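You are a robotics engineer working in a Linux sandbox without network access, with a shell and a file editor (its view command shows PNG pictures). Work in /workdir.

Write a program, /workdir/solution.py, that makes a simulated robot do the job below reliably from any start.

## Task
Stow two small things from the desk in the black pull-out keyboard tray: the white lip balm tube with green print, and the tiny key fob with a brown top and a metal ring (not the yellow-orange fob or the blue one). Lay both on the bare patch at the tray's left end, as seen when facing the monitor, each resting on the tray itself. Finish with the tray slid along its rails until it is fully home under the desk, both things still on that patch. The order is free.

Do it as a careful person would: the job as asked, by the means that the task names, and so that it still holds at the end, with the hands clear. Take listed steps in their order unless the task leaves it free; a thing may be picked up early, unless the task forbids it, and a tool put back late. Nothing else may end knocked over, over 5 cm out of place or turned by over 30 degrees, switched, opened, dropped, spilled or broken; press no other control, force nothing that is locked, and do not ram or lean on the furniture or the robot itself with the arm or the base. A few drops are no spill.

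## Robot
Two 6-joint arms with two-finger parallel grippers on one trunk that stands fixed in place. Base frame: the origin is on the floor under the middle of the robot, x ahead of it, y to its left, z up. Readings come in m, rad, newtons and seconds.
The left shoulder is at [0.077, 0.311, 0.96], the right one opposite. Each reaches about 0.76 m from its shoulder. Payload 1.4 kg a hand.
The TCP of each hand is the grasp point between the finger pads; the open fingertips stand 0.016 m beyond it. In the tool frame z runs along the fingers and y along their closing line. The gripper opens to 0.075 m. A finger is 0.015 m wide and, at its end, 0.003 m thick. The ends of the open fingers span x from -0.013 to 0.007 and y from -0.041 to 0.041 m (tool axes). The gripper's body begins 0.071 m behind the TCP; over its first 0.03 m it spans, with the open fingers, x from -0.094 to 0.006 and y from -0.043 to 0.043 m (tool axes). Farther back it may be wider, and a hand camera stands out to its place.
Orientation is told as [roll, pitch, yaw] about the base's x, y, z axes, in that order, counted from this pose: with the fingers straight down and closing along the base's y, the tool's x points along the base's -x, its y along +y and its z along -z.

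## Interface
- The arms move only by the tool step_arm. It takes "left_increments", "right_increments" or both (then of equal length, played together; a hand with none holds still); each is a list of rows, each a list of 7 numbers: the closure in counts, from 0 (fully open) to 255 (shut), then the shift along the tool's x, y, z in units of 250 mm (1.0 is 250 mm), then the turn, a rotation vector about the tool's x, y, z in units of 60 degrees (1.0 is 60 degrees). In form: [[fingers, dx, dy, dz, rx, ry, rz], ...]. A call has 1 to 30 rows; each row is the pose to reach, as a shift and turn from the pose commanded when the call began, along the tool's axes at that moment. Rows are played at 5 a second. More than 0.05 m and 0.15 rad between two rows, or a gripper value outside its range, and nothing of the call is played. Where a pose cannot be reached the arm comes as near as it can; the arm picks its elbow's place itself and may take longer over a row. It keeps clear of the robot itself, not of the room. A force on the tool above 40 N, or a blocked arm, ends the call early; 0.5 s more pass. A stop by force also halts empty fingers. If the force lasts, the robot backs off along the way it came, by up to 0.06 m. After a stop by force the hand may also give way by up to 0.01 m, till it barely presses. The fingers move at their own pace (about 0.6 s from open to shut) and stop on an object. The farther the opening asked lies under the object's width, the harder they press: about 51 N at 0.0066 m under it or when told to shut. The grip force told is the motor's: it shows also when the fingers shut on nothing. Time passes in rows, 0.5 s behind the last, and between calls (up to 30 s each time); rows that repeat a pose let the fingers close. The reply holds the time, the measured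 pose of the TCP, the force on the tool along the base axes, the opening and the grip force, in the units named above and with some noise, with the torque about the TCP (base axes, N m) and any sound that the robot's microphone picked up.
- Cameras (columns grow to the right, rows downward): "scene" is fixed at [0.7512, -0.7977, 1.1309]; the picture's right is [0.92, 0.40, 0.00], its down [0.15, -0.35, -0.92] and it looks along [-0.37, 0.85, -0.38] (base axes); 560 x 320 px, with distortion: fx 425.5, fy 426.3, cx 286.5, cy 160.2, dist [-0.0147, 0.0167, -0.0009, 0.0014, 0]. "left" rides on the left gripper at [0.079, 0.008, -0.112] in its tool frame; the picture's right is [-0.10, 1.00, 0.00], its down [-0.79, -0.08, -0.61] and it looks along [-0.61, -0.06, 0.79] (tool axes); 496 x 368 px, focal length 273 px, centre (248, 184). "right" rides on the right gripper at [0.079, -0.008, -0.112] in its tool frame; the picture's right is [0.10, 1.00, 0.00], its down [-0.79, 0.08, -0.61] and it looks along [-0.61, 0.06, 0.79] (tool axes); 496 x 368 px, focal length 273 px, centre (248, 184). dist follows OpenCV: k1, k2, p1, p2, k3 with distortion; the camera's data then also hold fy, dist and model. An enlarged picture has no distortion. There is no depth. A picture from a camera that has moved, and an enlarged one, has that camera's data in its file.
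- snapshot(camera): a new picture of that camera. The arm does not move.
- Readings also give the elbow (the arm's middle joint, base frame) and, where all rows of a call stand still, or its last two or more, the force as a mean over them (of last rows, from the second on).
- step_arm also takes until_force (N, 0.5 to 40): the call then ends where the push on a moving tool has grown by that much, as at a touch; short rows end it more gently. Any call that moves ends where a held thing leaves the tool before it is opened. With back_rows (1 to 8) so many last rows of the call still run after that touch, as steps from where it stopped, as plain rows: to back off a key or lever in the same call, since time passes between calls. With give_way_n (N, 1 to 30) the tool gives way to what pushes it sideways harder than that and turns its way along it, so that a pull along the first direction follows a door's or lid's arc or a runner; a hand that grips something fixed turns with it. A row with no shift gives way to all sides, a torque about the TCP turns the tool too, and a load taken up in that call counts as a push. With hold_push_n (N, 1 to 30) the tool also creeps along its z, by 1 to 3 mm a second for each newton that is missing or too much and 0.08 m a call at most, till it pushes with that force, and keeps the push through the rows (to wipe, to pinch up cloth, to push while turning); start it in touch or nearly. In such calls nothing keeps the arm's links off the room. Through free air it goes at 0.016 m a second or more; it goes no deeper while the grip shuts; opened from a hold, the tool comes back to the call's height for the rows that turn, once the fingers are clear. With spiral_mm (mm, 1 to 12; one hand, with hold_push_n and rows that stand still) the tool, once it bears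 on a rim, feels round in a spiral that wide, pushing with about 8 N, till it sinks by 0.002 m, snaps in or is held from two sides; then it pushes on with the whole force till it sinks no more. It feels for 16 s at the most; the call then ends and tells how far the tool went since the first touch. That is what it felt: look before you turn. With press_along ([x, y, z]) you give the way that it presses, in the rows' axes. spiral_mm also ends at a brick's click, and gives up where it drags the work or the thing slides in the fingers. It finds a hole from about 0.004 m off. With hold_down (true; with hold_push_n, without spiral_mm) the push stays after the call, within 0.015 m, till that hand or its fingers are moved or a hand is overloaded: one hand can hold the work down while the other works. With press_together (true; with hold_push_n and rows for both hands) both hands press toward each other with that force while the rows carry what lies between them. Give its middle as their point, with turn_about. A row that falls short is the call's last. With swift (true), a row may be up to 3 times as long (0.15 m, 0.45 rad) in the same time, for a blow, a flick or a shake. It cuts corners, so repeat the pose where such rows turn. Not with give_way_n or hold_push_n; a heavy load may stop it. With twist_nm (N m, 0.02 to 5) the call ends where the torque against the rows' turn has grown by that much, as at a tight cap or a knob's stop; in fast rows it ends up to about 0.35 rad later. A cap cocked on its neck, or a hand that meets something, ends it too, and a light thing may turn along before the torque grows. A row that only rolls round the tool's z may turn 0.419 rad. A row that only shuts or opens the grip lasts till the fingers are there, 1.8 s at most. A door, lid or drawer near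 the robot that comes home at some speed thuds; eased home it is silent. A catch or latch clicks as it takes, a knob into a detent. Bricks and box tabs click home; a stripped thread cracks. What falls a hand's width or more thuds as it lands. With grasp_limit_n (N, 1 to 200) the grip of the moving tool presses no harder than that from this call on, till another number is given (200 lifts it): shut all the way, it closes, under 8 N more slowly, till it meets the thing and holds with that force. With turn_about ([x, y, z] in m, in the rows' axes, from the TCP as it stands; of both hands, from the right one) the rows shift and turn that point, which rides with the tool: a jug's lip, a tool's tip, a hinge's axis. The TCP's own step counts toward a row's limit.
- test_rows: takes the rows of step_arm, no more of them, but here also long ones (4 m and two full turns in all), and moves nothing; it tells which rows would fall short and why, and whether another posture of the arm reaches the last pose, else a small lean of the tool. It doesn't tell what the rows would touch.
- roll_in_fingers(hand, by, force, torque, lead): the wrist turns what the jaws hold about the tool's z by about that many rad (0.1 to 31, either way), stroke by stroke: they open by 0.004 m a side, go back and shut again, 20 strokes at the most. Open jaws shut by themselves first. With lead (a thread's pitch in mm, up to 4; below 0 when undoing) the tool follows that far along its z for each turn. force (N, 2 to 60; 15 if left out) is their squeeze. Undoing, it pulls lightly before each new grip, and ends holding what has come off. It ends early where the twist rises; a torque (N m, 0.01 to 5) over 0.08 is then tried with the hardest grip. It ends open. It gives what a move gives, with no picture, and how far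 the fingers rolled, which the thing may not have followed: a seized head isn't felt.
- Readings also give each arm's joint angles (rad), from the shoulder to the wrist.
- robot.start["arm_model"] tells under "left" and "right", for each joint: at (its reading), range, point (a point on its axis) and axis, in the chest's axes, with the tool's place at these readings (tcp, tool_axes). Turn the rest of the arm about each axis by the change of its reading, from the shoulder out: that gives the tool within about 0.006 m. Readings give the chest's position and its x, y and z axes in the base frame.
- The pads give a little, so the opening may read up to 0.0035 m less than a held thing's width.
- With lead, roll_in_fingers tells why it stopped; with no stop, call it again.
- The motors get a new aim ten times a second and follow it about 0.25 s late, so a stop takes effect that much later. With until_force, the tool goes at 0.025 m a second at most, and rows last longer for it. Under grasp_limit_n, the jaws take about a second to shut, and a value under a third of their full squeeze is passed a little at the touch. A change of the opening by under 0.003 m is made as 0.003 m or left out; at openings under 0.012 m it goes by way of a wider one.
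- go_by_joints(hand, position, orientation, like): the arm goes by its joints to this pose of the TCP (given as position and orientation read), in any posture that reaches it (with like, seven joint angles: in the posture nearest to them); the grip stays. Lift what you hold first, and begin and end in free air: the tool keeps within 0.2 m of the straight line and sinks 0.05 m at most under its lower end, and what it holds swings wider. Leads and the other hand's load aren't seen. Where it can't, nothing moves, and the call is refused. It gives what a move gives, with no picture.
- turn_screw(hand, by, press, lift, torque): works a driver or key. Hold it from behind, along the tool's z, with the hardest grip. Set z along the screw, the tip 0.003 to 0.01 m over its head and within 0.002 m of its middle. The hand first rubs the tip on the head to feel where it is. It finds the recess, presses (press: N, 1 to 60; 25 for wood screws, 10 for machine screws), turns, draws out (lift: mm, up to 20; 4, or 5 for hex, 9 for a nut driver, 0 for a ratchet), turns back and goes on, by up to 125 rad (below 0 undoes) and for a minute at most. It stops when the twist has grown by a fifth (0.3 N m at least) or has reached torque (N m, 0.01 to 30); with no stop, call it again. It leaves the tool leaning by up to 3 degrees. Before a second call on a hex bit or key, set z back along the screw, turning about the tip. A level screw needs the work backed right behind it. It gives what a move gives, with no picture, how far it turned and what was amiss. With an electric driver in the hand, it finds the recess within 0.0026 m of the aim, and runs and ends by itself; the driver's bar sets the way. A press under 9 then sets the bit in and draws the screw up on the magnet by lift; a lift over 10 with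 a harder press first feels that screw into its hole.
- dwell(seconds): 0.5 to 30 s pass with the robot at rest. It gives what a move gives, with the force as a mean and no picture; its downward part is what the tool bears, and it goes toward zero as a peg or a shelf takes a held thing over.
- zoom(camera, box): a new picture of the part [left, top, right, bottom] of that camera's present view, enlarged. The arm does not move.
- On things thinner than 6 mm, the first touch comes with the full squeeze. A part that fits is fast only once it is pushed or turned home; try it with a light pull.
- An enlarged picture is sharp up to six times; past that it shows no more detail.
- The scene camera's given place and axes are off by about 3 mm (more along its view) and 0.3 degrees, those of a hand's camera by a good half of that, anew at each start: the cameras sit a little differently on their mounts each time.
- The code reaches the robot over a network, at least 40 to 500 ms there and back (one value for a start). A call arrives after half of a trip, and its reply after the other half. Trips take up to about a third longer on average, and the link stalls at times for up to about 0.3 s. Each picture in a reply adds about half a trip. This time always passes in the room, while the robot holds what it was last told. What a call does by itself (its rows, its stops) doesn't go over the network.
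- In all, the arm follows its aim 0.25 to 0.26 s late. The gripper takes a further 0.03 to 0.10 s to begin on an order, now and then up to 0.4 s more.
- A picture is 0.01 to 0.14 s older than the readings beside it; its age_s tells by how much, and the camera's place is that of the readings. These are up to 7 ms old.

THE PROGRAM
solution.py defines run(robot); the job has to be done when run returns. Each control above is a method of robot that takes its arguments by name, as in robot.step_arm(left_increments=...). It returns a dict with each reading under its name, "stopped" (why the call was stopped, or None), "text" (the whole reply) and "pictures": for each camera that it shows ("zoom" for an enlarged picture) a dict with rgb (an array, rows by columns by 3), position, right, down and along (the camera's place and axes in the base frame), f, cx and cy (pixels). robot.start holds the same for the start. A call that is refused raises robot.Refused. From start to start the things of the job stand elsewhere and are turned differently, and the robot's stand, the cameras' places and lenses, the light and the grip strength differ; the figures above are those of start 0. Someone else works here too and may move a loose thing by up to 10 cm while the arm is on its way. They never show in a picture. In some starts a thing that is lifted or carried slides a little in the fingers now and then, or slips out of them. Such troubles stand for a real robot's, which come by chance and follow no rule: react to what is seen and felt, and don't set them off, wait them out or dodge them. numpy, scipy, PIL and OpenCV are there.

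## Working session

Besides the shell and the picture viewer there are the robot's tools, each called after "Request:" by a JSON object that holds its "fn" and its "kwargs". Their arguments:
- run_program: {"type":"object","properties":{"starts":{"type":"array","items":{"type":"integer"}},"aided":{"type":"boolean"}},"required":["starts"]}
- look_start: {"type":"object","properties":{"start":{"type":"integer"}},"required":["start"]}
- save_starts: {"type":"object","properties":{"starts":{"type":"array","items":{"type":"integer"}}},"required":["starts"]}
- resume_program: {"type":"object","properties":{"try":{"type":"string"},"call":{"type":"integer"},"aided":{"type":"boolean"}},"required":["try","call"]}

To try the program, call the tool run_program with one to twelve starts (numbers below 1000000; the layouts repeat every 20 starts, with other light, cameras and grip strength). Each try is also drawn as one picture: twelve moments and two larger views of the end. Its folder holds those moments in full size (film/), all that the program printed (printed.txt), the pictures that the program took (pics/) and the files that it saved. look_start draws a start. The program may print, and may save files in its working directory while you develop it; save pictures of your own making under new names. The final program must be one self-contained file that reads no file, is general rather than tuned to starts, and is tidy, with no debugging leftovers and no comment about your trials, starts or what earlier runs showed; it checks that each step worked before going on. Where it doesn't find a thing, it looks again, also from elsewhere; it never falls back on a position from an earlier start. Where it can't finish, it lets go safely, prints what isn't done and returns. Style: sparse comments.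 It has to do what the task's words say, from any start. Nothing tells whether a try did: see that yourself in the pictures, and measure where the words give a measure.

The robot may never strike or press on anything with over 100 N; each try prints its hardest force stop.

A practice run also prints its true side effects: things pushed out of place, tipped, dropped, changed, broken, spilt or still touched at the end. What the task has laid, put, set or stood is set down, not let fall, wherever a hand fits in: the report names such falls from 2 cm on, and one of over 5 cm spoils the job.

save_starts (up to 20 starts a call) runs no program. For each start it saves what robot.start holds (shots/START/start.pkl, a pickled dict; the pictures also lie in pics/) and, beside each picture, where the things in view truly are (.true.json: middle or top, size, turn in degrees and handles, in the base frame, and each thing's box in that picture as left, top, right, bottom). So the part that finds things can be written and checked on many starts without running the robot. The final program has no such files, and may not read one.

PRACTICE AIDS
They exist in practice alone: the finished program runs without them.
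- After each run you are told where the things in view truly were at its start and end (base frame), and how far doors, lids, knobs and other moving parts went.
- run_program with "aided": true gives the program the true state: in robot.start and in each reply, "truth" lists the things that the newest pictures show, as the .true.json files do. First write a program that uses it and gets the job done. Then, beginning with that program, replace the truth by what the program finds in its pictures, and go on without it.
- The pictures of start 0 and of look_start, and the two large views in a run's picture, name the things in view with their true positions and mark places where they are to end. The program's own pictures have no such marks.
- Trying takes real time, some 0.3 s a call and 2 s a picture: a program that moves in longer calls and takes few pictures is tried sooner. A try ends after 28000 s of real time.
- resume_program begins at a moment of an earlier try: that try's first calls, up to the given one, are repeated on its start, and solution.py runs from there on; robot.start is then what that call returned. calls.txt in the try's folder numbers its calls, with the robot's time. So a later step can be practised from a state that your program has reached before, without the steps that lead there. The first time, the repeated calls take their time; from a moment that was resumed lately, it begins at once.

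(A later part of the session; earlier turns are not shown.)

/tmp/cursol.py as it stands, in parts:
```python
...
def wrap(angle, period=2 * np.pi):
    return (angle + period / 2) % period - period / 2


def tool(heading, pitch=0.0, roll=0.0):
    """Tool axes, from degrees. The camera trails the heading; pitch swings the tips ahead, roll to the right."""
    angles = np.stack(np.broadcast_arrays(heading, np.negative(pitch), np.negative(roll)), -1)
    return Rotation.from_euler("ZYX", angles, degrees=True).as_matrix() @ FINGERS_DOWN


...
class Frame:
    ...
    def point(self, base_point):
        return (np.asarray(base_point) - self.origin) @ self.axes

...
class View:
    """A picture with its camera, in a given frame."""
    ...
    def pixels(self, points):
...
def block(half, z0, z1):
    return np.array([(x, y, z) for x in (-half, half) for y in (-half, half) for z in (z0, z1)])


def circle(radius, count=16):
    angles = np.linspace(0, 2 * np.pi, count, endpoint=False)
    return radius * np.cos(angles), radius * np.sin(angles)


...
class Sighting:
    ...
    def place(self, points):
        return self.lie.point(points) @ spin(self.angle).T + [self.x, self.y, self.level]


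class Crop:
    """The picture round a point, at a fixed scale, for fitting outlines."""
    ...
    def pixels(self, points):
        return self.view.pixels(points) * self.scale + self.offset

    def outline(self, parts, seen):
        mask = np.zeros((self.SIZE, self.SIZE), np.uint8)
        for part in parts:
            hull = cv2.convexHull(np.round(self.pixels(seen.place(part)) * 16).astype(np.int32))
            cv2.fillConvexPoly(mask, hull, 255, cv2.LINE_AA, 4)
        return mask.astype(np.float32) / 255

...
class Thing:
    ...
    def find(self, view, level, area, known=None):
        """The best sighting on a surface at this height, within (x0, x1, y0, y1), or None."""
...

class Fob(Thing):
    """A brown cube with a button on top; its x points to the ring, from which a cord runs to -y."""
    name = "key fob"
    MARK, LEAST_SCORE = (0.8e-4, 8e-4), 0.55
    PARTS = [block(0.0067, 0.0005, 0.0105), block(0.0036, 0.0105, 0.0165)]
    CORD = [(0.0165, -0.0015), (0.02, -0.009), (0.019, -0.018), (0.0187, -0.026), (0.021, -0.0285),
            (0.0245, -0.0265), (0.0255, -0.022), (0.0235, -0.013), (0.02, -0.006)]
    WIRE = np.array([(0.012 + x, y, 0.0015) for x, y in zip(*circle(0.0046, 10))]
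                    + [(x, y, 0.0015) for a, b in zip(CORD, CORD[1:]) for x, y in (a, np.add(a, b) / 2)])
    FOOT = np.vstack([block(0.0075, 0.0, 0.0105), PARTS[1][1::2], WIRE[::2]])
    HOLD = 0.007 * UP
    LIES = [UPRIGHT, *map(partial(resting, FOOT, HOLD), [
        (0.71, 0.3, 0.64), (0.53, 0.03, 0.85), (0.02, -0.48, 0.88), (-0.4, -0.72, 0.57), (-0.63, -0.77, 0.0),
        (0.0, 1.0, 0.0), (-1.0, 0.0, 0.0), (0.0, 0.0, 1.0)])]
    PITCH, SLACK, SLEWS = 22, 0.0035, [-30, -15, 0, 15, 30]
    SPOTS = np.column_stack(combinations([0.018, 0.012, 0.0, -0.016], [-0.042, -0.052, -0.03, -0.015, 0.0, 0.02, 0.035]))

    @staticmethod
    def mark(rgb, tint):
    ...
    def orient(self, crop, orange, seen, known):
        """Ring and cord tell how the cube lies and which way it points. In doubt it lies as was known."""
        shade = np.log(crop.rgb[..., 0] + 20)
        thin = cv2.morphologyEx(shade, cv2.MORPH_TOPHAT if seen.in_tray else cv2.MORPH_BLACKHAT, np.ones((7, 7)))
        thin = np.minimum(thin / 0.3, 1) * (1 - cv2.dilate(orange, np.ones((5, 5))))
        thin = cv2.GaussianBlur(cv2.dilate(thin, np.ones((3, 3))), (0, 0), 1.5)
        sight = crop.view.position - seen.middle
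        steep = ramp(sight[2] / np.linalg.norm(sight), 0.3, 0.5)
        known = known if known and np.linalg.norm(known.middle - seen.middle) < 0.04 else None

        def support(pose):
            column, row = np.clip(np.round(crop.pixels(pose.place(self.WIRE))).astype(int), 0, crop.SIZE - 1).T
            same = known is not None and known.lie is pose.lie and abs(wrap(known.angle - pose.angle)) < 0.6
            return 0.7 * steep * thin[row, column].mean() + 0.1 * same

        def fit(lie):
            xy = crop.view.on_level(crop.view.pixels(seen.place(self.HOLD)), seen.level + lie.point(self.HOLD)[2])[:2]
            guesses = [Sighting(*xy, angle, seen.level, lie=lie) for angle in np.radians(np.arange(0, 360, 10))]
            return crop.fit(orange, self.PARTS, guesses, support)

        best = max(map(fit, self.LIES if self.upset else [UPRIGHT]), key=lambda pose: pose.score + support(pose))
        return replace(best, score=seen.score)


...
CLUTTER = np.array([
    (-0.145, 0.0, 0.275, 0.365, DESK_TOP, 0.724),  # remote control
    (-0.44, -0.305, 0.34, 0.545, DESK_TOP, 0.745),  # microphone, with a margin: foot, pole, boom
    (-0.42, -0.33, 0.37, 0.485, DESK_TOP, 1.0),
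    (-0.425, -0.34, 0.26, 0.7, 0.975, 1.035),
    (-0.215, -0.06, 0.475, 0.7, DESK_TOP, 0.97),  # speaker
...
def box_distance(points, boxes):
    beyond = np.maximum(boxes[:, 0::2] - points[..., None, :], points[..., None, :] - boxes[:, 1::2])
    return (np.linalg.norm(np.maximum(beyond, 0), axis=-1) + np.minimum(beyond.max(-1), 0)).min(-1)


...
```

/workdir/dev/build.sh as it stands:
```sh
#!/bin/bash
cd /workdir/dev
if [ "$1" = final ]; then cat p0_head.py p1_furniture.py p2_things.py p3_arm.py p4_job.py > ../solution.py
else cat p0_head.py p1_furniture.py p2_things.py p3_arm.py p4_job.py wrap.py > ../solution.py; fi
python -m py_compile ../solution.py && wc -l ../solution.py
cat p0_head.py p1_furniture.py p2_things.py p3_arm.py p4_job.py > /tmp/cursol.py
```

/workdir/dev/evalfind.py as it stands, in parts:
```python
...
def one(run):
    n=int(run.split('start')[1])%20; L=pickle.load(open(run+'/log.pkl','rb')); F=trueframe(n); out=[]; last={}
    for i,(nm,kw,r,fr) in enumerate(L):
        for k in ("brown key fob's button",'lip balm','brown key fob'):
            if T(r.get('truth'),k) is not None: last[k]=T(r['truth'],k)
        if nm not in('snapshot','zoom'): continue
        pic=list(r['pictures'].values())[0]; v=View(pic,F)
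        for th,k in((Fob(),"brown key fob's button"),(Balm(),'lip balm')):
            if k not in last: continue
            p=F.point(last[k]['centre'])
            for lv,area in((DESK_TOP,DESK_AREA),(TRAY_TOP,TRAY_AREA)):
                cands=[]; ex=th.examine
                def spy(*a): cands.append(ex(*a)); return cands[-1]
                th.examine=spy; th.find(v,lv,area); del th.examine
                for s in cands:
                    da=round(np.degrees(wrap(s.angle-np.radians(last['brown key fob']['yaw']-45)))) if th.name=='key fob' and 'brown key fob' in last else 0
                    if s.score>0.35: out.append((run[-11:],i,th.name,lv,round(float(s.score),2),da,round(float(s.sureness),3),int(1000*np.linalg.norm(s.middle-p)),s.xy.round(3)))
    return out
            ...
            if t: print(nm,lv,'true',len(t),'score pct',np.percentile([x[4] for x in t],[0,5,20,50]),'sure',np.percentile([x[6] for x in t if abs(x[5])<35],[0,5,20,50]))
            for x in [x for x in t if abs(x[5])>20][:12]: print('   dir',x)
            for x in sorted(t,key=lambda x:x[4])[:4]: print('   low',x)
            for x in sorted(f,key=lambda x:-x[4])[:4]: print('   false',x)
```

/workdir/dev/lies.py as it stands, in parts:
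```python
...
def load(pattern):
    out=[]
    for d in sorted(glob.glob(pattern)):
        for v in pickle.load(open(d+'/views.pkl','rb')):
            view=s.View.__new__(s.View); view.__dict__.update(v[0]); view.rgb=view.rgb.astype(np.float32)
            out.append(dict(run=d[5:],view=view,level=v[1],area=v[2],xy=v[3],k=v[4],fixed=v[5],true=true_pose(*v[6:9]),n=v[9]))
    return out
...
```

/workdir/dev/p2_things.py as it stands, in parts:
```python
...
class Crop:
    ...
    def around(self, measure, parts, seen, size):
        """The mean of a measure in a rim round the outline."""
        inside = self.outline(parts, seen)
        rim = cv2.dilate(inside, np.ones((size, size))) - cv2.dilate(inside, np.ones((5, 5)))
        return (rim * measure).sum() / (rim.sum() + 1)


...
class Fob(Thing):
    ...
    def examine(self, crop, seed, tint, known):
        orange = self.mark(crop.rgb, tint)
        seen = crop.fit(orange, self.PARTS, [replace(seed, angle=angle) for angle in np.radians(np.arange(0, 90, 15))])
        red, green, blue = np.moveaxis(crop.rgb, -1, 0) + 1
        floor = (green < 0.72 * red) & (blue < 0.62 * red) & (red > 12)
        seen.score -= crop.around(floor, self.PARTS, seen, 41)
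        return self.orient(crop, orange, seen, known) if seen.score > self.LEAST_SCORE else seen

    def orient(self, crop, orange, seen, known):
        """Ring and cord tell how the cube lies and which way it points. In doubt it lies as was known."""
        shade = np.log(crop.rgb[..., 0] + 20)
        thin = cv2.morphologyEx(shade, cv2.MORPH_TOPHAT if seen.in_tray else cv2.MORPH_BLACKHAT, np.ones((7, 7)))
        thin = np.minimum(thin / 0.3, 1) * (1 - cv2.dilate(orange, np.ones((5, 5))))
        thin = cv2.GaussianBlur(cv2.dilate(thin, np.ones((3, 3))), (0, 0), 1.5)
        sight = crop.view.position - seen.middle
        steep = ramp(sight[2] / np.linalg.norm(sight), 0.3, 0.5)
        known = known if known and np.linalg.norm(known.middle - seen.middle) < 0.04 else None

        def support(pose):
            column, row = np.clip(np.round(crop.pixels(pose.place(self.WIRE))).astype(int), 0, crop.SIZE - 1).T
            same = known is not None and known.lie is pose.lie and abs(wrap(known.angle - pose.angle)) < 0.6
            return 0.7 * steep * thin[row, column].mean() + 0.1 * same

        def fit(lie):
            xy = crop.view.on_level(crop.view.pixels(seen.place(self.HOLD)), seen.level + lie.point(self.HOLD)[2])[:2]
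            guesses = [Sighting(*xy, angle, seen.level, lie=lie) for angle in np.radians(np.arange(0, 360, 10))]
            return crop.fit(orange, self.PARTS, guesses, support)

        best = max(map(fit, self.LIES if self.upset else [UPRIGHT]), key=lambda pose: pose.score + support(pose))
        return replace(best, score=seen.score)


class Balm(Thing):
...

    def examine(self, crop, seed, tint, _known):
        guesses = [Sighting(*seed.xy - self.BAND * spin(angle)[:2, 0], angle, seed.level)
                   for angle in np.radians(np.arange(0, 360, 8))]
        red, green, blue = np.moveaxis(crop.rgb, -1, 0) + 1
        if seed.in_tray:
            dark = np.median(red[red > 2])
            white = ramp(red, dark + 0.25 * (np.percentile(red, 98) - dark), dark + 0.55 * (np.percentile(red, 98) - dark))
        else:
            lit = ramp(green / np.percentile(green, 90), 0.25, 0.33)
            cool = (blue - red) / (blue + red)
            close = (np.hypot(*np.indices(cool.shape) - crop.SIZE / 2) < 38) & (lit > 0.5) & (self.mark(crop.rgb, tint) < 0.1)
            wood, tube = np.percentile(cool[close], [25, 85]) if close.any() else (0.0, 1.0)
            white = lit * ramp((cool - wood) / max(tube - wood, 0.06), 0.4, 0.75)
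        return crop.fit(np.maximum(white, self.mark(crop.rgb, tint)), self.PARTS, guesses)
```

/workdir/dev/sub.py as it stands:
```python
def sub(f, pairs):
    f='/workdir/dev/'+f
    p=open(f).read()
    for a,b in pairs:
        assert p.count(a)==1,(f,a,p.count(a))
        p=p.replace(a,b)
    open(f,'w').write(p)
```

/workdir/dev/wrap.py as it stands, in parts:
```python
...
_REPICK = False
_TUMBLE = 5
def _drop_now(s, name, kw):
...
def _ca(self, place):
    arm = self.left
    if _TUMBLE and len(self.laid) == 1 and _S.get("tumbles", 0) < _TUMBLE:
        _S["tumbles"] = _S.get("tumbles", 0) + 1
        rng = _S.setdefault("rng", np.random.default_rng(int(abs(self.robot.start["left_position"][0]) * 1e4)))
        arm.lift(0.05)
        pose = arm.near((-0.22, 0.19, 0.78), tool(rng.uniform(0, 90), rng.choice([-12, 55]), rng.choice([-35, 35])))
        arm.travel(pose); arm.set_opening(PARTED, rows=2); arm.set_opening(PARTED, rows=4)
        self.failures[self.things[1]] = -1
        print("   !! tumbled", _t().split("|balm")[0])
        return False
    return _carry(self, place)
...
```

```bash
cd /workdir; cat > /tmp/v.py <<'EOF'
import sys,pickle,numpy as np,cv2
sys.path[:0]=['/tmp']; import cursol as s
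tiles=[]
for run,i,lv in [('013_start40',49,.707),('013_start40',51,.707),('013_start40',65,.707),('015_start0',50,.707),('013_start46',91,.573),('012_start8',100,.573)]:
    nm,kw,r,fr=pickle.load(open(f'runs/{run}/log.pkl','rb'))[i]
    v=s.View(list(r['pictures'].values())[0],s.Frame(*fr)); area=s.DESK_AREA if lv>.65 else s.TRAY_AREA
    row=[]
    for up in (False,True):
        f=s.Fob(); f.upset=up; seen=f.find(v,lv,area); crop=s.Crop(v,seen.middle)
        img=np.clip(crop.rgb*(200/max(60,np.percentile(crop.rgb,90))),0,255).astype(np.uint8).copy()
        c,_=cv2.findContours((crop.outline(s.Fob.PARTS,seen)>.5).astype(np.uint8),cv2.RETR_LIST,cv2.CHAIN_APPROX_NONE); cv2.drawContours(img,c,-1,(0,0,255),1)
        for q in crop.pixels(seen.place(s.Fob.WIRE)): img[int(np.clip(q[1],0,239)),int(np.clip(q[0],0,239))]=(255,0,0)
        img=cv2.resize(img[40:200,40:200],(240,240)); cv2.putText(img,f"L{s.Fob.LIES.index(seen.lie)} {np.degrees(seen.angle):.0f}",(2,12),0,.42,(255,255,0)); row.append(img)
    tiles.append(np.vstack(row))
cv2.imwrite('/tmp/m.png',np.hstack(tiles)[...,::-1])
EOF
python /tmp/v.py
```

```text
(no output)
```

View /tmp/m.png

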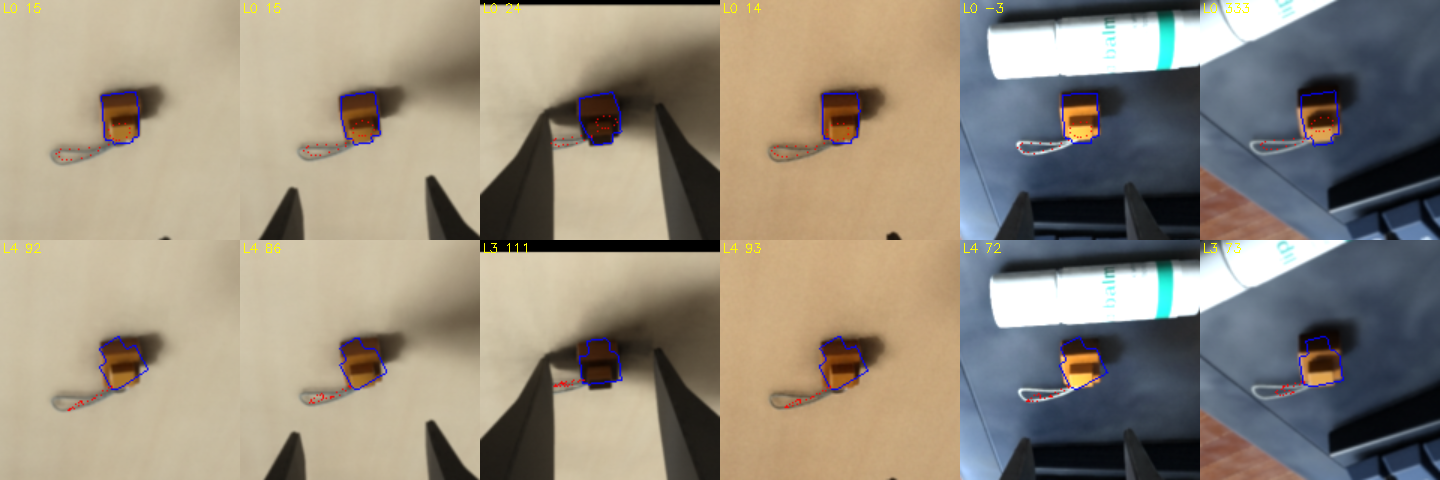

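```bash
cd /workdir/dev; cat > /tmp/e.py <<'EOF'
from sub import sub
sub('p2_things.py', [
("""        thin = np.minimum(thin / 0.3, 1) * (1 - cv2.dilate(orange, np.ones((5, 5))))
        thin = cv2.GaussianBlur(cv2.dilate(thin, np.ones((3, 3))), (0, 0), 1.5)
""", """        beside = 1 - cv2.dilate(orange, np.ones((5, 5)))
        thin = cv2.GaussianBlur(cv2.dilate(np.minimum(thin / 0.3, 1) * beside, np.ones((DIL, DIL))), (0, 0), 1.5) - TAU * beside
"""),
("""            column, row = np.clip(np.round(crop.pixels(pose.place(self.WIRE))).astype(int), 0, crop.SIZE - 1).T
""", """            lines = [np.round(crop.pixels(pose.place(loop)) * 16).astype(np.int32) for loop in (self.RING, self.CORD)]
            wire = cv2.polylines(np.zeros(thin.shape, np.uint8), lines, True, 1, 2, shift=4)
"""),
("0.7 * steep * thin[row, column].mean() + 0.1 * same", "WW * steep * thin[wire > 0].sum() + 0.1 * same"),
("""    CORD = [(0.0165, -0.0015), (0.02, -0.009), (0.019, -0.018), (0.0187, -0.026), (0.021, -0.0285),
            (0.0245, -0.0265), (0.0255, -0.022), (0.0235, -0.013), (0.02, -0.006)]
    WIRE = np.array([(0.012 + x, y, 0.0015) for x, y in zip(*circle(0.0046, 10))]
                    + [(x, y, 0.0015) for a, b in zip(CORD, CORD[1:]) for x, y in (a, np.add(a, b) / 2)])
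    FOOT = np.vstack([block(0.0075, 0.0, 0.0105), PARTS[1][1::2], WIRE[::2]])
""", """    RING = np.array([(0.012 + x, y, 0.0015) for x, y in zip(*circle(0.0046, 10))])
    CORD = np.array([(x, -y, 1.5) for x, y in [(16.5, 1.5), (20, 9), (19, 18), (18.7, 26.5), (21, 29), (24.5, 27),
                                               (25.5, 22), (23.5, 13), (20, 6)]]) / 1000
    FOOT = np.vstack([block(0.0075, 0.0, 0.0105), PARTS[1][1::2], RING[::2], CORD])
"""),
("class Fob(Thing):", "DIL, TAU, WW = 3, 0.15, 0.002\nclass Fob(Thing):")])
EOF
PYTHONPATH=. python /tmp/e.py && ./build.sh; cat > evallies.py <<'EOF'
import sys,pickle,glob,numpy as np,time,os
sys.path[:0]=['/tmp','/workdir/dev']
import cursol as s
from multiprocessing import Pool
def pose(truth,F):
    t={x['name']:x for x in truth or [] if 'centre' in x}
    if "brown key fob's button" not in t or 'brown key fob' not in t: return None
    b,f=t["brown key fob's button"],t['brown key fob']
    z=-np.array(b['axis']); z/=np.linalg.norm(z); d=np.array(f['centre'])-b['centre']; d-=z*(d@z); d/=np.linalg.norm(d)
    w=np.cross(z,d); a=np.arctan2(.0118,.0112); x=d*np.cos(a)+w*np.sin(a)
    if z[2]>.98: a=np.radians(f['yaw']-90); x=np.array([np.cos(a),np.sin(a),0])
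    R=F.axes.T@np.column_stack([x,np.cross(z,x),z])
    k=int(np.argmax([l.axes[:,2]@R[2] for l in s.Fob.LIES])); ax=R@s.Fob.LIES[k].axes
    return k,np.arctan2(ax[1,0],ax[0,0]),F.point(b['centre'])
def one(arg):
    run,par=arg; s.DIL,s.TAU,s.WW=par
    L=pickle.load(open(run+'/log.pkl','rb')); out=[]; known=None; last=None
    for i,(nm,kw,r,fr) in enumerate(L):
        if nm not in('snapshot','zoom'): continue
        F=s.Frame(*fr); tr=pose(r.get('truth'),F)
        if not tr: continue
        v=s.View(list(r['pictures'].values())[0],F); p=tr[2]
        if last is None or np.linalg.norm(last-p)>.01: known=None
        last=p
        lv,area=(s.DESK_TOP,s.DESK_AREA) if p[2]>.65 else (s.TRAY_TOP+.005,s.TRAY_AREA)
        fob=s.Fob(); fob.upset=True; d=fob.find(v,lv,area,known)
        if d is None or np.linalg.norm(d.middle-p)>.06: continue
        known=d
        out.append((run[-11:],i,tr[0],s.Fob.LIES.index(d.lie),round(np.degrees(s.wrap(d.angle-tr[1],np.pi))),int(np.linalg.norm(v.position-d.middle)*100),round(float(d.score),2)))
    return out
if __name__=='__main__':
  runs=[r for a in sys.argv[2:] for r in sorted(glob.glob(a))]; pars=eval(sys.argv[1])
  for par in pars:
    res=sum(Pool(2).map(one,[(r,par) for r in runs]),[])
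    for name,sel in(('upright',[r for r in res if r[2]==0]),('tipped',[r for r in res if r[2]>0])):
        bad=[r for r in sel if abs(r[4])>20]
        print(par,name,len(sel),'lie wrong',sum(r[2]!=r[3] for r in sel),'angle bad',len(bad),'near',sum(r[5]<24 for r in bad),'minscore',np.percentile([r[6] for r in sel],[0,10]))
        if len(pars)==1: print('   ',[r for r in sel if abs(r[4])>20 or r[2]!=r[3]])
EOF
cd ..; python dev/evallies.py '[(3,.15,.002),(3,.15,.001),(1,.1,.002),(3,.3,.002),(1,.15,.003)]' 'runs/012*' 'runs/013*' 'runs/017*'
```

```text
1264 ../solution.py
(3, 0.15, 0.002) upright 180 lie wrong 12 angle bad 11 near 1 minscore [0.56 0.72]
(3, 0.15, 0.002) tipped 61 lie wrong 4 angle bad 5 near 1 minscore [0.56 0.6 ]
(3, 0.15, 0.001) upright 180 lie wrong 20 angle bad 14 near 1 minscore [0.56 0.72]
(3, 0.15, 0.001) tipped 61 lie wrong 15 angle bad 8 near 3 minscore [0.56 0.6 ]
(1, 0.1, 0.002) upright 180 lie wrong 18 angle bad 16 near 2 minscore [0.56 0.72]
(1, 0.1, 0.002) tipped 61 lie wrong 8 angle bad 7 near 2 minscore [0.56 0.6 ]
(3, 0.3, 0.002) upright 180 lie wrong 18 angle bad 17 near 1 minscore [0.56 0.72]
(3, 0.3, 0.002) tipped 61 lie wrong 4 angle bad 6 near 0 minscore [0.56 0.6 ]
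(1, 0.15, 0.003) upright 180 lie wrong 16 angle bad 15 near 1 minscore [0.56 0.72]
(1, 0.15, 0.003) tipped 61 lie wrong 3 angle bad 6 near 0 minscore [0.56 0.6 ]
```

```bash
cd /workdir; python dev/evallies.py '[(3,.2,.003)]' 'runs/012*' 'runs/013*' 'runs/017*'; python dev/cmpfob.py 'runs/012*' 'runs/013*' 'runs/015*' | head -24
```

```text
(3, 0.2, 0.003) upright 179 lie wrong 13 angle bad 12 near 2 minscore [0.56 0.72]
    [('012_start11', 6, 0, 5, -11, 38, 0.68), ('012_start12', 60, 0, 5, 28, 36, 0.71), ('012_start36', 403, 0, 7, -26, 21, 0.95), ('/012_start8', 8, 0, 5, 69, 28, 0.73), ('/012_start8', 76, 0, 2, -29, 14, 0.86), ('013_start40', 6, 0, 4, 21, 32, 0.75), ('013_start42', 56, 0, 5, -62, 37, 0.68), ('013_start43', 62, 0, 4, 45, 33, 0.74), ('013_start44', 6, 0, 4, -60, 38, 0.79), ('013_start47', 54, 0, 5, 78, 37, 0.7), ('/017_start1', 107, 0, 4, 21, 30, 0.84), ('017_start12', 59, 0, 4, 41, 36, 0.74), ('/017_start5', 8, 0, 4, 54, 30, 0.87)]
(3, 0.2, 0.003) tipped 61 lie wrong 1 angle bad 4 near 0 minscore [0.56 0.6 ]
    [('/017_start1', 136, 1, 1, 87, 35, 0.75), ('017_start12', 183, 1, 4, 68, 31, 0.56), ('017_start12', 192, 1, 1, -33, 31, 0.59), ('/017_start5', 143, 1, 1, 48, 38, 0.89)]
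196 median [3. 4. 4. 4.] p90 [12.  9.  9.  9.] bad [9 6 4 6] dxy [0.4 1.2 3.5] lie wrong 6 t 0.4101994876958886
('012_start11', 6, [-12, -10, -10, -10], np.float64(3.5), 0, 0.707)
('012_start12', 60, [17, -72, -72, -153], np.float64(0.5), 5, 0.707)
('012_start36', 10, [35, -47, -47, -142], np.float64(0.7), 5, 0.707)
('012_start36', 403, [10, 18, 18, -27], np.float64(0.8), 7, 0.573)
('013_start42', 56, [19, 13, 13, -62], np.float64(2.1), 5, 0.707)
('013_start43', 62, [39, 136, 136, -137], np.float64(0.2), 4, 0.707)
('013_start76', 10, [35, -48, -48, -142], np.float64(0.2), 5, 0.707)
```

```bash
cd /workdir/dev; cat > /tmp/e.py <<'EOF'
from sub import sub
sub('p2_things.py', [
("DIL, TAU, WW = 3, 0.15, 0.002\n", ""), ("(DIL, DIL)", "(3, 3)"), ("TAU * beside", "0.2 * beside"), ("WW * steep", "0.0025 * steep"),
("""        red, green, blue = np.moveaxis(crop.rgb, -1, 0) + 1
        floor = (green < 0.72 * red) & (blue < 0.62 * red) & (red > 12)
        seen.score -= crop.around(floor, self.PARTS, seen, 41)
        return self.orient(crop, orange, seen, known) if seen.score > self.LEAST_SCORE else seen
""", """        if seen.score > 0.4:
            seen = self.orient(crop, orange, seen, known)
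        red, green, blue = np.moveaxis(crop.rgb, -1, 0) + 1
        floor = (green < 0.72 * red) & (blue < 0.62 * red) & (red > 12)
        return replace(seen, score=seen.score - crop.around(floor, self.PARTS, seen, 41))
"""),
("return replace(best, score=seen.score)", "return replace(best, score=max(best.score, seen.score))"),
])
sub('evalfind.py', [("for th,k in((Fob(),", "Fob.upset=True\n        for th,k in((Fob(),"), ("round(float(s.sureness),3)", "Fob.LIES.index(s.lie)"),
("            for x in [x for x in t if abs(x[5])>20][:12]: print('   dir',x)\n", "")])
EOF
PYTHONPATH=. python /tmp/e.py && ./build.sh; cd ..; time python dev/evalfind.py 'runs/012*' 'runs/013*' 'runs/017*'
```

```text
1264 ../solution.py
key fob 0.707 true 221 score pct [0.37 0.55 0.79 0.87] sure [0. 0. 0. 0.]
   low ('017_start12', 189, 'key fob', 0.707, 0.37, 133, 0, 7, array([-0.137,  0.24 ]))
   low ('017_start12', 181, 'key fob', 0.707, 0.38, 124, 0, 12, array([-0.133,  0.243]))
   low ('/017_start1', 152, 'key fob', 0.707, 0.38, -98, 0, 7, array([-0.141,  0.156]))
   low ('/012_start8', 51, 'key fob', 0.707, 0.47, 64, 2, 66, array([-0.275,  0.044]))
   false ('/017_start4', 143, 'key fob', 0.707, 0.9, 4, 2, 82, array([-0.298,  0.255]))
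   false ('017_start12', 121, 'key fob', 0.707, 0.47, 50, 1, 237, array([0.082, 0.238]))
   false ('/017_start1', 78, 'key fob', 0.707, 0.4, -72, 7, 83, array([-0.203,  0.065]))
   false ('/012_start8', 49, 'key fob', 0.707, 0.39, 50, 1, 78, array([-0.296,  0.044]))
key fob 0.568 true 78 score pct [0.36   0.6485 0.784  0.89  ] sure [0. 0. 0. 0.]
   low ('012_start36', 306, 'key fob', 0.568, 0.36, -111, 0, 75, array([-0.044, -0.043]))
   low ('012_start36', 435, 'key fob', 0.568, 0.62, 6, 0, 41, array([ 0.052, -0.065]))
   low ('012_start36', 437, 'key fob', 0.568, 0.63, 7, 0, 41, array([ 0.051, -0.065]))
   low ('012_start31', 124, 'key fob', 0.568, 0.64, 93, 1, 16, array([ 0.041, -0.032]))
   false ('/017_start4', 247, 'key fob', 0.568, 0.99, 3, 1, 296, array([ 0.01 , -0.022]))
   false ('012_start36', 138, 'key fob', 0.568, 0.98, 42, 5, 86, array([ 0.102, -0.108]))
   false ('013_start76', 136, 'key fob', 0.568, 0.98, 9, 0, 90, array([ 0.118, -0.076]))
   false ('/017_start4', 275, 'key fob', 0.568, 0.98, 2, 1, 290, array([ 0.002, -0.019]))
lip balm 0.707 true 91 score pct [0.9   0.935 0.96  0.98 ] sure [0. 0. 0. 0.]
   low ('012_start13', 9, 'lip balm', 0.707, 0.9, 0, 0, 17, array([-0.184,  0.143]))
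   low ('012_start13', 29, 'lip balm', 0.707, 0.92, 0, 0, 8, array([-0.175,  0.141]))
   low ('012_start13', 11, 'lip balm', 0.707, 0.93, 0, 0, 14, array([-0.181,  0.141]))
   low ('012_start13', 13, 'lip balm', 0.707, 0.93, 0, 0, 11, array([-0.178,  0.141]))
   false ('/017_start4', 103, 'lip balm', 0.707, 0.79, 0, 0, 386, array([-0.094,  0.325]))
   false ('/017_start5', 173, 'lip balm', 0.707, 0.7, 0, 0, 415, array([-0.087,  0.359]))
   false ('012_start13', 62, 'lip balm', 0.707, 0.67, 0, 0, 350, array([-0.105,  0.297]))
   false ('/017_start4', 83, 'lip balm', 0.707, 0.67, 0, 0, 372, array([-0.094,  0.309]))
lip balm 0.568 true 134 score pct [0.35 0.4  0.78 0.86] sure [0. 0. 0. 0.]
   low ('/017_start1', 147, 'lip balm', 0.568, 0.35, 0, 0, 28, array([-0.016, -0.004]))
   low ('/017_start1', 181, 'lip balm', 0.568, 0.36, 0, 0, 28, array([-0.015, -0.005]))
   low ('/017_start1', 201, 'lip balm', 0.568, 0.36, 0, 0, 28, array([-0.015, -0.004]))
   low ('013_start47', 52, 'lip balm', 0.568, 0.38, 0, 0, 40, array([-0.033,  0.008]))
   false ('013_start76', 136, 'lip balm', 0.568, 0.86, 0, 0, 80, array([ 0.048, -0.076]))
   false ('013_start56', 121, 'lip balm', 0.568, 0.85, 0, 0, 77, array([ 0.046, -0.077]))
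   false ('013_start56', 152, 'lip balm', 0.568, 0.85, 0, 0, 78, array([ 0.046, -0.078]))
   false ('013_start56', 152, 'lip balm', 0.568, 0.85, 0, 0, 78, array([ 0.046, -0.077]))
real	1m34.054s
user	2m48.120s
sys	0m2.587s
```

```bash
cd /workdir/dev; cat > /tmp/e.py <<'EOF'
from sub import sub
sub('p2_things.py', [
("""    def examine(self, crop, seed, tint, _known):
""", """    def examine(self, crop, seed, tint, _known):
        if box_distance(seed.middle, CLUTTER) < 0:  # the remote control is white and green, too
            return seed
""")])
sub('wrap.py', [("_TUMBLE = 5", "_TUMBLE = 4"), ("tool(rng.uniform(0, 90), rng.choice([-12, 55]), rng.choice([-35, 35]))", "tool(rng.uniform(0, 90), rng.uniform(-12, 55), rng.uniform(-35, 35))"),
("(-0.22, 0.19, 0.78)", "(-0.22, 0.17, 0.765)"), ("* 1e4)))\n        arm.lift", "* 1e4) + 1))\n        arm.lift")])
EOF
PYTHONPATH=. python /tmp/e.py && ./build.sh
```

```text
1266 ../solution.py
```

Request:
{"fn": "run_program", "kwargs": {"starts": [1,12,5,17], "aided": true}}

```text
start 1: the program ran to its end; ended at 413 s after 305 calls; force stops 0; side effects: none; picture: runs/018_start1/film.png
truly, at the start (base frame, m): lip balm middle [0.467, 0.169, 0.715], turned -45.0 degrees; keyboard tray top [0.487, -0.048, 0.568], turned -45.0 degrees; brown key fob middle [0.418, 0.339, 0.712], turned -71.0 degrees; keyboard tray middle [0.714, -0.213, 0.558], slid to 0.24 (shut 0.0, open 0.24); lip balm cap middle [0.448, 0.15, 0.715], turned -45.0 degrees; brown key fob's button middle [0.432, 0.331, 0.72], slid to -0.0 (shut 0.0, open 0.004); white remote's on button middle [0.609, 0.248, 0.723], slid to -0.0 (shut 0.0, open 0.001); left clamp knob middle [0.513, 0.091, 0.637], turned to 0.0 degrees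 (shut 0.0, open 90.0); white remote control middle [0.659, 0.232, 0.715], turned 72.0 degrees; left ctrl key middle [0.497, -0.146, 0.593], slid to -0.0 (shut 0.0, open 0.004); left shift key middle [0.517, -0.14, 0.594], slid to -0.0 (shut 0.0, open 0.004); caps lock key middle [0.527, -0.123, 0.595], slid to -0.0 (shut 0.0, open 0.004); microphone boom middle [0.542, 0.527, 1.003], turned to -0.0 degrees (shut 0.0, open 35.0); system key middle [0.514, -0.163, 0.593], slid to -0.0 (shut 0.0, open 0.004); Tab key middle [0.539, -0.108, 0.597], slid to -0.0 (shut 0.0, open 0.004); tick key middle [0.549, -0.091, 0.598], slid to -0.0 (shut 0.0, open 0.004)
truly, at the end (base frame, m): lip balm middle [0.608, 0.115, 0.576], turned -38.0 degrees; keyboard tray top [0.656, 0.122, 0.568], turned -45.0 degrees; brown key fob middle [0.644, 0.092, 0.573], turned -145.0 degrees; keyboard tray middle [0.883, -0.044, 0.558], slid to 0.0 (shut 0.0, open 0.24); left clamp knob middle [0.513, 0.091, 0.637], turned to 0.0 degrees (shut 0.0, open 90.0); lip balm cap middle [0.592, 0.094, 0.576], turned -38.0 degrees; left ctrl key middle [0.666, 0.023, 0.593], slid to -0.0 (shut 0.0, open 0.004); system key middle [0.683, 0.006, 0.593], slid to -0.0 (shut 0.0, open 0.004); brown key fob's button middle [0.641, 0.076, 0.581], slid to -0.0 (shut 0.0, open 0.004); left Alt key middle [0.7, -0.011, 0.593], slid to -0.0 (shut 0.0, open 0.004); left shift key middle [0.686, 0.03, 0.594], slid to -0.0 (shut 0.0, open 0.004); Z key middle [0.708, 0.008, 0.594], slid to -0.0 (shut 0.0, open 0.004); caps lock key middle [0.697, 0.046, 0.595], slid to -0.0 (shut 0.0, open 0.004); X key middle [0.721, -0.006, 0.594], slid to -0.0 (shut 0.0, open 0.004); A key middle [0.715, 0.028, 0.595], slid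 to -0.0 (shut 0.0, open 0.004); C key middle [0.735, -0.019, 0.594], slid to -0.0 (shut 0.0, open 0.004)
truly, parts that move: keyboard tray slides from 0 (shut) to 240 (open) mm: 240 at the start, -0 to 240 on the way, 0 at the end; brown key fob's button slides from 0 (shut) to 4 (open) mm: -0 at the start, -0 to -0 on the way, -0 at the end; white remote's on button slides from 0 (shut) to 1 (open) mm: -0 at the start, -0 to -0 on the way, -0 at the end; left clamp knob turns from 0 (shut) to 90 (open) degrees: 0 at the start, 0 to 0 on the way, 0 at the end; left ctrl key slides from 0 (shut) to 4 (open) mm: -0 at the start, -0 to -0 on the way, -0 at the end; left shift key slides from 0 (shut) to 4 (open) mm: -0 at the start, -0 to -0 on the way, -0 at the end; caps lock key slides from 0 (shut) to 4 (open) mm: -0 at the start, -0 to -0 on the way, -0 at the end; microphone boom turns from 0 (shut) to 35 (open) degrees: -0 at the start, -0 to -0 on the way, -0 at the end
   !! tumbled 
   !! 134 ['heard: thud']
   !! tumbled 
   !! 162 ['heard: thud']
   !! tumbled 
   !! tumbled 
[287 t379.6] push(<function Job.plan_push.<locals>.<lambda> at 0x7f9edef5ff60>, 0.5670079823353836) -> False
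Done: the key fob and the lip balm lie on the patch, and the tray is home.
true origin in final frame [0.0012 0.0072 0.568 ]

start 12: the program ran to its end; ended at 426 s after 307 calls; force stops 0; side effects: none; picture: runs/018_start12/film.png
truly, at the start (base frame, m): lip balm middle [0.361, 0.134, 0.715], turned -45.0 degrees; keyboard tray top [0.381, -0.083, 0.568], turned -45.0 degrees; brown key fob middle [0.367, 0.346, 0.712], turned -133.0 degrees; keyboard tray middle [0.608, -0.249, 0.558], slid to 0.24 (shut 0.0, open 0.24); lip balm cap middle [0.342, 0.115, 0.715], turned -45.0 degrees; microphone boom swivel middle [0.408, 0.477, 0.977], turned to -0.0 degrees (shut 0.0, open 60.0); brown key fob's button middle [0.367, 0.33, 0.72], slid to -0.0 (shut 0.0, open 0.004); white remote's on button middle [0.503, 0.213, 0.723], slid to -0.0 (shut 0.0, open 0.001); microphone boom middle [0.436, 0.492, 1.003], turned to -0.0 degrees (shut 0.0, open 35.0); white remote's cooler button middle [0.517, 0.199, 0.723], slid to -0.0 (shut 0.0, open 0.001); white remote's warmer button middle [0.523, 0.215, 0.723], slid to -0.0 (shut 0.0, open 0.001); left ctrl key middle [0.391, -0.182, 0.593], slid to -0.0 (shut 0.0, open 0.004); caps lock key middle [0.421, -0.158, 0.595], slid to -0.0 (shut 0.0, open 0.004); left shift key middle [0.411, -0.175, 0.594], slid to -0.0 (shut 0.0, open 0.004); Tab key middle [0.433, -0.143, 0.597], slid to -0.0 (shut 0.0, open 0.004); left clamp knob middle [0.407, 0.056, 0.637], turned to 0.0 degrees (shut 0.0, open 90.0)
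truly, at the end (base frame, m): lip balm middle [0.506, 0.083, 0.576], turned 132.0 degrees; keyboard tray top [0.55, 0.086, 0.568], turned -45.0 degrees; brown key fob middle [0.554, 0.051, 0.575], turned -141.0 degrees; keyboard tray middle [0.777, -0.079, 0.558], slid to -0.0 (shut 0.0, open 0.24); space key middle [0.644, -0.097, 0.593], slid to -0.0 (shut 0.0, open 0.004); left Alt key middle [0.594, -0.046, 0.593], slid to -0.0 (shut 0.0, open 0.004); right Alt key middle [0.694, -0.147, 0.593], slid to -0.0 (shut 0.0, open 0.004); system key middle [0.577, -0.029, 0.593], slid to -0.0 (shut 0.0, open 0.004); B key middle [0.656, -0.082, 0.594], slid to -0.0 (shut 0.0, open 0.004); V key middle [0.642, -0.068, 0.594], slid to -0.0 (shut 0.0, open 0.004); N key middle [0.669, -0.095, 0.594], slid to -0.0 (shut 0.0, open 0.004); C key middle [0.629, -0.055, 0.594], slid to -0.0 (shut 0.0, open 0.004); Fn key middle [0.711, -0.164, 0.593], slid to -0.0 (shut 0.0, open 0.004); M key middle [0.682, -0.109, 0.594], slid to -0.0 (shut 0.0, open 0.004); X key middle [0.616, -0.041, 0.594], slid to -0.0 (shut 0.0, open 0.004); comma key middle [0.696, -0.122, 0.594], slid to -0.0 (shut 0.0, open 0.004)
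truly, parts that move: keyboard tray slides from 0 (shut) to 240 (open) mm: 240 at the start, -0 to 240 on the way, -0 at the end; microphone boom swivel turns from 0 (shut) to 60 (open) degrees: -0 at the start, -0 to -0 on the way, -0 at the end; brown key fob's button slides from 0 (shut) to 4 (open) mm: -0 at the start, -0 to 3.5 on the way, -0 at the end; white remote's on button slides from 0 (shut) to 1 (open) mm: -0 at the start, -0 to -0 on the way, -0 at the end; microphone boom turns from 0 (shut) to 35 (open) degrees: -0 at the start, -0 to -0 on the way, -0 at the end; white remote's cooler button slides from 0 (shut) to 1 (open) mm: -0 at the start, -0 to -0 on the way, -0 at the end; white remote's warmer button slides from 0 (shut) to 1 (open) mm: -0 at the start, -0 to -0 on the way, -0 at the end; left ctrl key slides from 0 (shut) to 4 (open) mm: -0 at the start, -0 to -0 on the way, -0 at the end
   !! tumbled 
   !! tumbled 
   !! 162 ['heard: click']
   !! tumbled 
   !! tumbled 
   !! 303 ['heard: thud']
Done: the key fob and the lip balm lie on the patch, and the tray is home.
true origin in final frame [0.     0.0102 0.568 ]

start 5: the program ran to its end; ended at 304 s after 208 calls; force stops 0; side effects: fob brown on the floor; fob brown was dropped, not set down; picture: runs/018_start5/film.png
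truly, at the start (base frame, m): lip balm middle [0.467, 0.099, 0.715], turned -45.0 degrees; keyboard tray top [0.487, -0.119, 0.568], turned -45.0 degrees; brown key fob middle [0.429, 0.144, 0.712], turned -171.0 degrees; keyboard tray middle [0.714, -0.284, 0.558], slid to 0.24 (shut 0.0, open 0.24); brown key fob's button middle [0.419, 0.132, 0.72], slid to -0.0 (shut 0.0, open 0.004); lip balm cap middle [0.448, 0.079, 0.715], turned -45.0 degrees; white remote's on button middle [0.609, 0.177, 0.723], slid to -0.0 (shut 0.0, open 0.001); white remote's cooler button middle [0.623, 0.163, 0.723], slid to -0.0 (shut 0.0, open 0.001); left clamp knob middle [0.513, 0.021, 0.637], turned to 0.0 degrees (shut 0.0, open 90.0); white remote's warmer button middle [0.629, 0.18, 0.723], slid to -0.0 (shut 0.0, open 0.001); white remote's mode button middle [0.643, 0.166, 0.723], slid to -0.0 (shut 0.0, open 0.001); white remote control middle [0.659, 0.161, 0.715], turned 72.0 degrees; left ctrl key middle [0.497, -0.217, 0.593], slid to -0.0 (shut 0.0, open 0.004); left shift key middle [0.517, -0.211, 0.594], slid to -0.0 (shut 0.0, open 0.004); caps lock key middle [0.527, -0.194, 0.595], slid to -0.0 (shut 0.0, open 0.004); Tab key middle [0.539, -0.179, 0.597], slid to -0.0 (shut 0.0, open 0.004)
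truly, at the end (base frame, m): lip balm middle [0.451, -0.122, 0.576], turned -49.0 degrees; keyboard tray top [0.487, -0.119, 0.568], turned -45.0 degrees; brown key fob middle [0.753, 0.214, 0.007], turned -92.0 degrees; keyboard tray middle [0.714, -0.284, 0.558], slid to 0.24 (shut 0.0, open 0.24); lip balm cap middle [0.431, -0.139, 0.576], turned -49.0 degrees; left ctrl key middle [0.497, -0.217, 0.593], slid to -0.0 (shut 0.0, open 0.004); left shift key middle [0.517, -0.211, 0.594], slid to -0.0 (shut 0.0, open 0.004); caps lock key middle [0.527, -0.194, 0.595], slid to -0.0 (shut 0.0, open 0.004); system key middle [0.514, -0.234, 0.593], slid to -0.0 (shut 0.0, open 0.004); Tab key middle [0.539, -0.179, 0.597], slid to -0.0 (shut 0.0, open 0.004); tick key middle [0.549, -0.162, 0.598], slid to -0.0 (shut 0.0, open 0.004); A key middle [0.546, -0.212, 0.595], slid to -0.0 (shut 0.0, open 0.004); Z key middle [0.539, -0.233, 0.594], slid to -0.0 (shut 0.0, open 0.004); left Alt key middle [0.53, -0.251, 0.593], slid to -0.0 (shut 0.0, open 0.004); Q key middle [0.556, -0.196, 0.597], slid to -0.0 (shut 0.0, open 0.004); 1 key middle [0.563, -0.176, 0.598], slid to -0.0 (shut 0.0, open 0.004)
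truly, parts that move: keyboard tray slides from 0 (shut) to 240 (open) mm: 240 at the start, 240 to 240 on the way, 240 at the end; brown key fob's button slides from 0 (shut) to 4 (open) mm: -0 at the start, -0 to -0 on the way, -0 at the end; white remote's on button slides from 0 (shut) to 1 (open) mm: -0 at the start, -0 to -0 on the way, -0 at the end; white remote's cooler button slides from 0 (shut) to 1 (open) mm: -0 at the start, -0 to -0 on the way, -0 at the end; left clamp knob turns from 0 (shut) to 90 (open) degrees: 0 at the start, 0 to 0 on the way, 0 at the end; white remote's warmer button slides from 0 (shut) to 1 (open) mm: -0 at the start, -0 to -0 on the way, -0 at the end; white remote's mode button slides from 0 (shut) to 1 (open) mm: -0 at the start, -0 to -0 on the way, -0 at the end; left ctrl key slides from 0 (shut) to 4 (open) mm: -0 at the start, -0 to -0 on the way, -0 at the end
   !! tumbled 
   !! tumbled 
   !! 175 ['heard: thud, thud']
   !! tumbled 
Not done (the key fob wasn't found): the key fob isn't stowed, the tray isn't home.
true origin in final frame [-0.0122  0.0213  0.568 ]

start 17: the program ran to its end; ended at 321 s after 213 calls; force stops 0; side effects: brown key fob was let fall 3 cm into its place; picture: runs/018_start17/film.png
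truly, at the start (base frame, m): lip balm middle [0.467, 0.099, 0.715], turned -45.0 degrees; keyboard tray top [0.487, -0.119, 0.568], turned -45.0 degrees; brown key fob middle [0.465, 0.256, 0.712], turned 95.0 degrees; keyboard tray middle [0.714, -0.284, 0.558], slid to 0.24 (shut 0.0, open 0.24); microphone boom swivel middle [0.514, 0.441, 0.977], turned to -0.0 degrees (shut 0.0, open 60.0); microphone boom middle [0.542, 0.457, 1.003], turned to -0.0 degrees (shut 0.0, open 35.0); microphone stand middle [0.536, 0.456, 0.834], turned -45.0 degrees; lip balm cap middle [0.448, 0.079, 0.715], turned -45.0 degrees; left clamp knob middle [0.513, 0.021, 0.637], turned to 0.0 degrees (shut 0.0, open 90.0); left ctrl key middle [0.497, -0.217, 0.593], slid to -0.0 (shut 0.0, open 0.004); left shift key middle [0.517, -0.211, 0.594], slid to -0.0 (shut 0.0, open 0.004); caps lock key middle [0.527, -0.194, 0.595], slid to -0.0 (shut 0.0, open 0.004); brown key fob's button middle [0.453, 0.267, 0.72], slid to -0.0 (shut 0.0, open 0.004); Tab key middle [0.539, -0.179, 0.597], slid to -0.0 (shut 0.0, open 0.004); tick key middle [0.549, -0.162, 0.598], slid to -0.0 (shut 0.0, open 0.004); system key middle [0.514, -0.234, 0.593], slid to -0.0 (shut 0.0, open 0.004)
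truly, at the end (base frame, m): lip balm middle [0.447, -0.118, 0.576], turned -48.0 degrees; keyboard tray top [0.487, -0.119, 0.568], turned -45.0 degrees; brown key fob middle [0.433, 0.14, 0.727], turned 77.0 degrees; keyboard tray middle [0.714, -0.284, 0.558], slid to 0.24 (shut 0.0, open 0.24); brown key fob's button middle [0.442, 0.135, 0.713], slid to -0.0 (shut 0.0, open 0.004); left clamp knob middle [0.513, 0.021, 0.637], turned to 0.0 degrees (shut 0.0, open 90.0); white remote control middle [0.659, 0.161, 0.715], turned 72.0 degrees; lip balm cap middle [0.427, -0.136, 0.576], turned -48.0 degrees; escape key middle [0.567, -0.145, 0.6], slid to -0.0 (shut 0.0, open 0.004); tick key middle [0.549, -0.162, 0.598], slid to -0.0 (shut 0.0, open 0.004); Tab key middle [0.539, -0.179, 0.597], slid to -0.0 (shut 0.0, open 0.004); caps lock key middle [0.527, -0.194, 0.595], slid to -0.0 (shut 0.0, open 0.004); 1 key middle [0.563, -0.176, 0.598], slid to -0.0 (shut 0.0, open 0.004); left ctrl key middle [0.497, -0.217, 0.593], slid to -0.0 (shut 0.0, open 0.004); left shift key middle [0.517, -0.211, 0.594], slid to -0.0 (shut 0.0, open 0.004); Q key middle [0.556, -0.196, 0.597], slid to -0.0 (shut 0.0, open 0.004)
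truly, parts that move: keyboard tray slides from 0 (shut) to 240 (open) mm: 240 at the start, 240 to 240 on the way, 240 at the end; microphone boom swivel turns from 0 (shut) to 60 (open) degrees: -0 at the start, -0 to -0 on the way, -0 at the end; microphone boom turns from 0 (shut) to 35 (open) degrees: -0 at the start, -0 to -0 on the way, -0 at the end; left clamp knob turns from 0 (shut) to 90 (open) degrees: 0 at the start, 0 to 0 on the way, 0 at the end; left ctrl key slides from 0 (shut) to 4 (open) mm: -0 at the start, -0 to -0 on the way, -0 at the end; left shift key slides from 0 (shut) to 4 (open) mm: -0 at the start, -0 to -0 on the way, -0 at the end; caps lock key slides from 0 (shut) to 4 (open) mm: -0 at the start, -0 to -0 on the way, -0 at the end; brown key fob's button slides from 0 (shut) to 4 (open) mm: -0 at the start, -0 to -0 on the way, -0 at the end
[186 t263.9] pick(key fob) -> None cpu1.7
[194 t281.1] hover(key fob, S(-0.2126 0.1553 160 lv0.7070 sc0.87 L4)) -> None cpu1.6
[194 t281.1] pick(key fob) -> None cpu1.6
[202 t298.4] hover(key fob, S(-0.2122 0.1556 162 lv0.7070 sc0.87 L4)) -> None cpu1.6
[202 t298.4] pick(key fob) -> None cpu1.6
[210 t315.4] hover(key fob, S(-0.2127 0.1550 163 lv0.7070 sc0.87 L4)) -> None cpu1.5
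[210 t315.4] pick(key fob) -> None cpu1.5
Not done (too many tries at the key fob): the key fob isn't stowed, the tray isn't home.
true origin in final frame [ 0.007  -0.0083  0.568 ]
```

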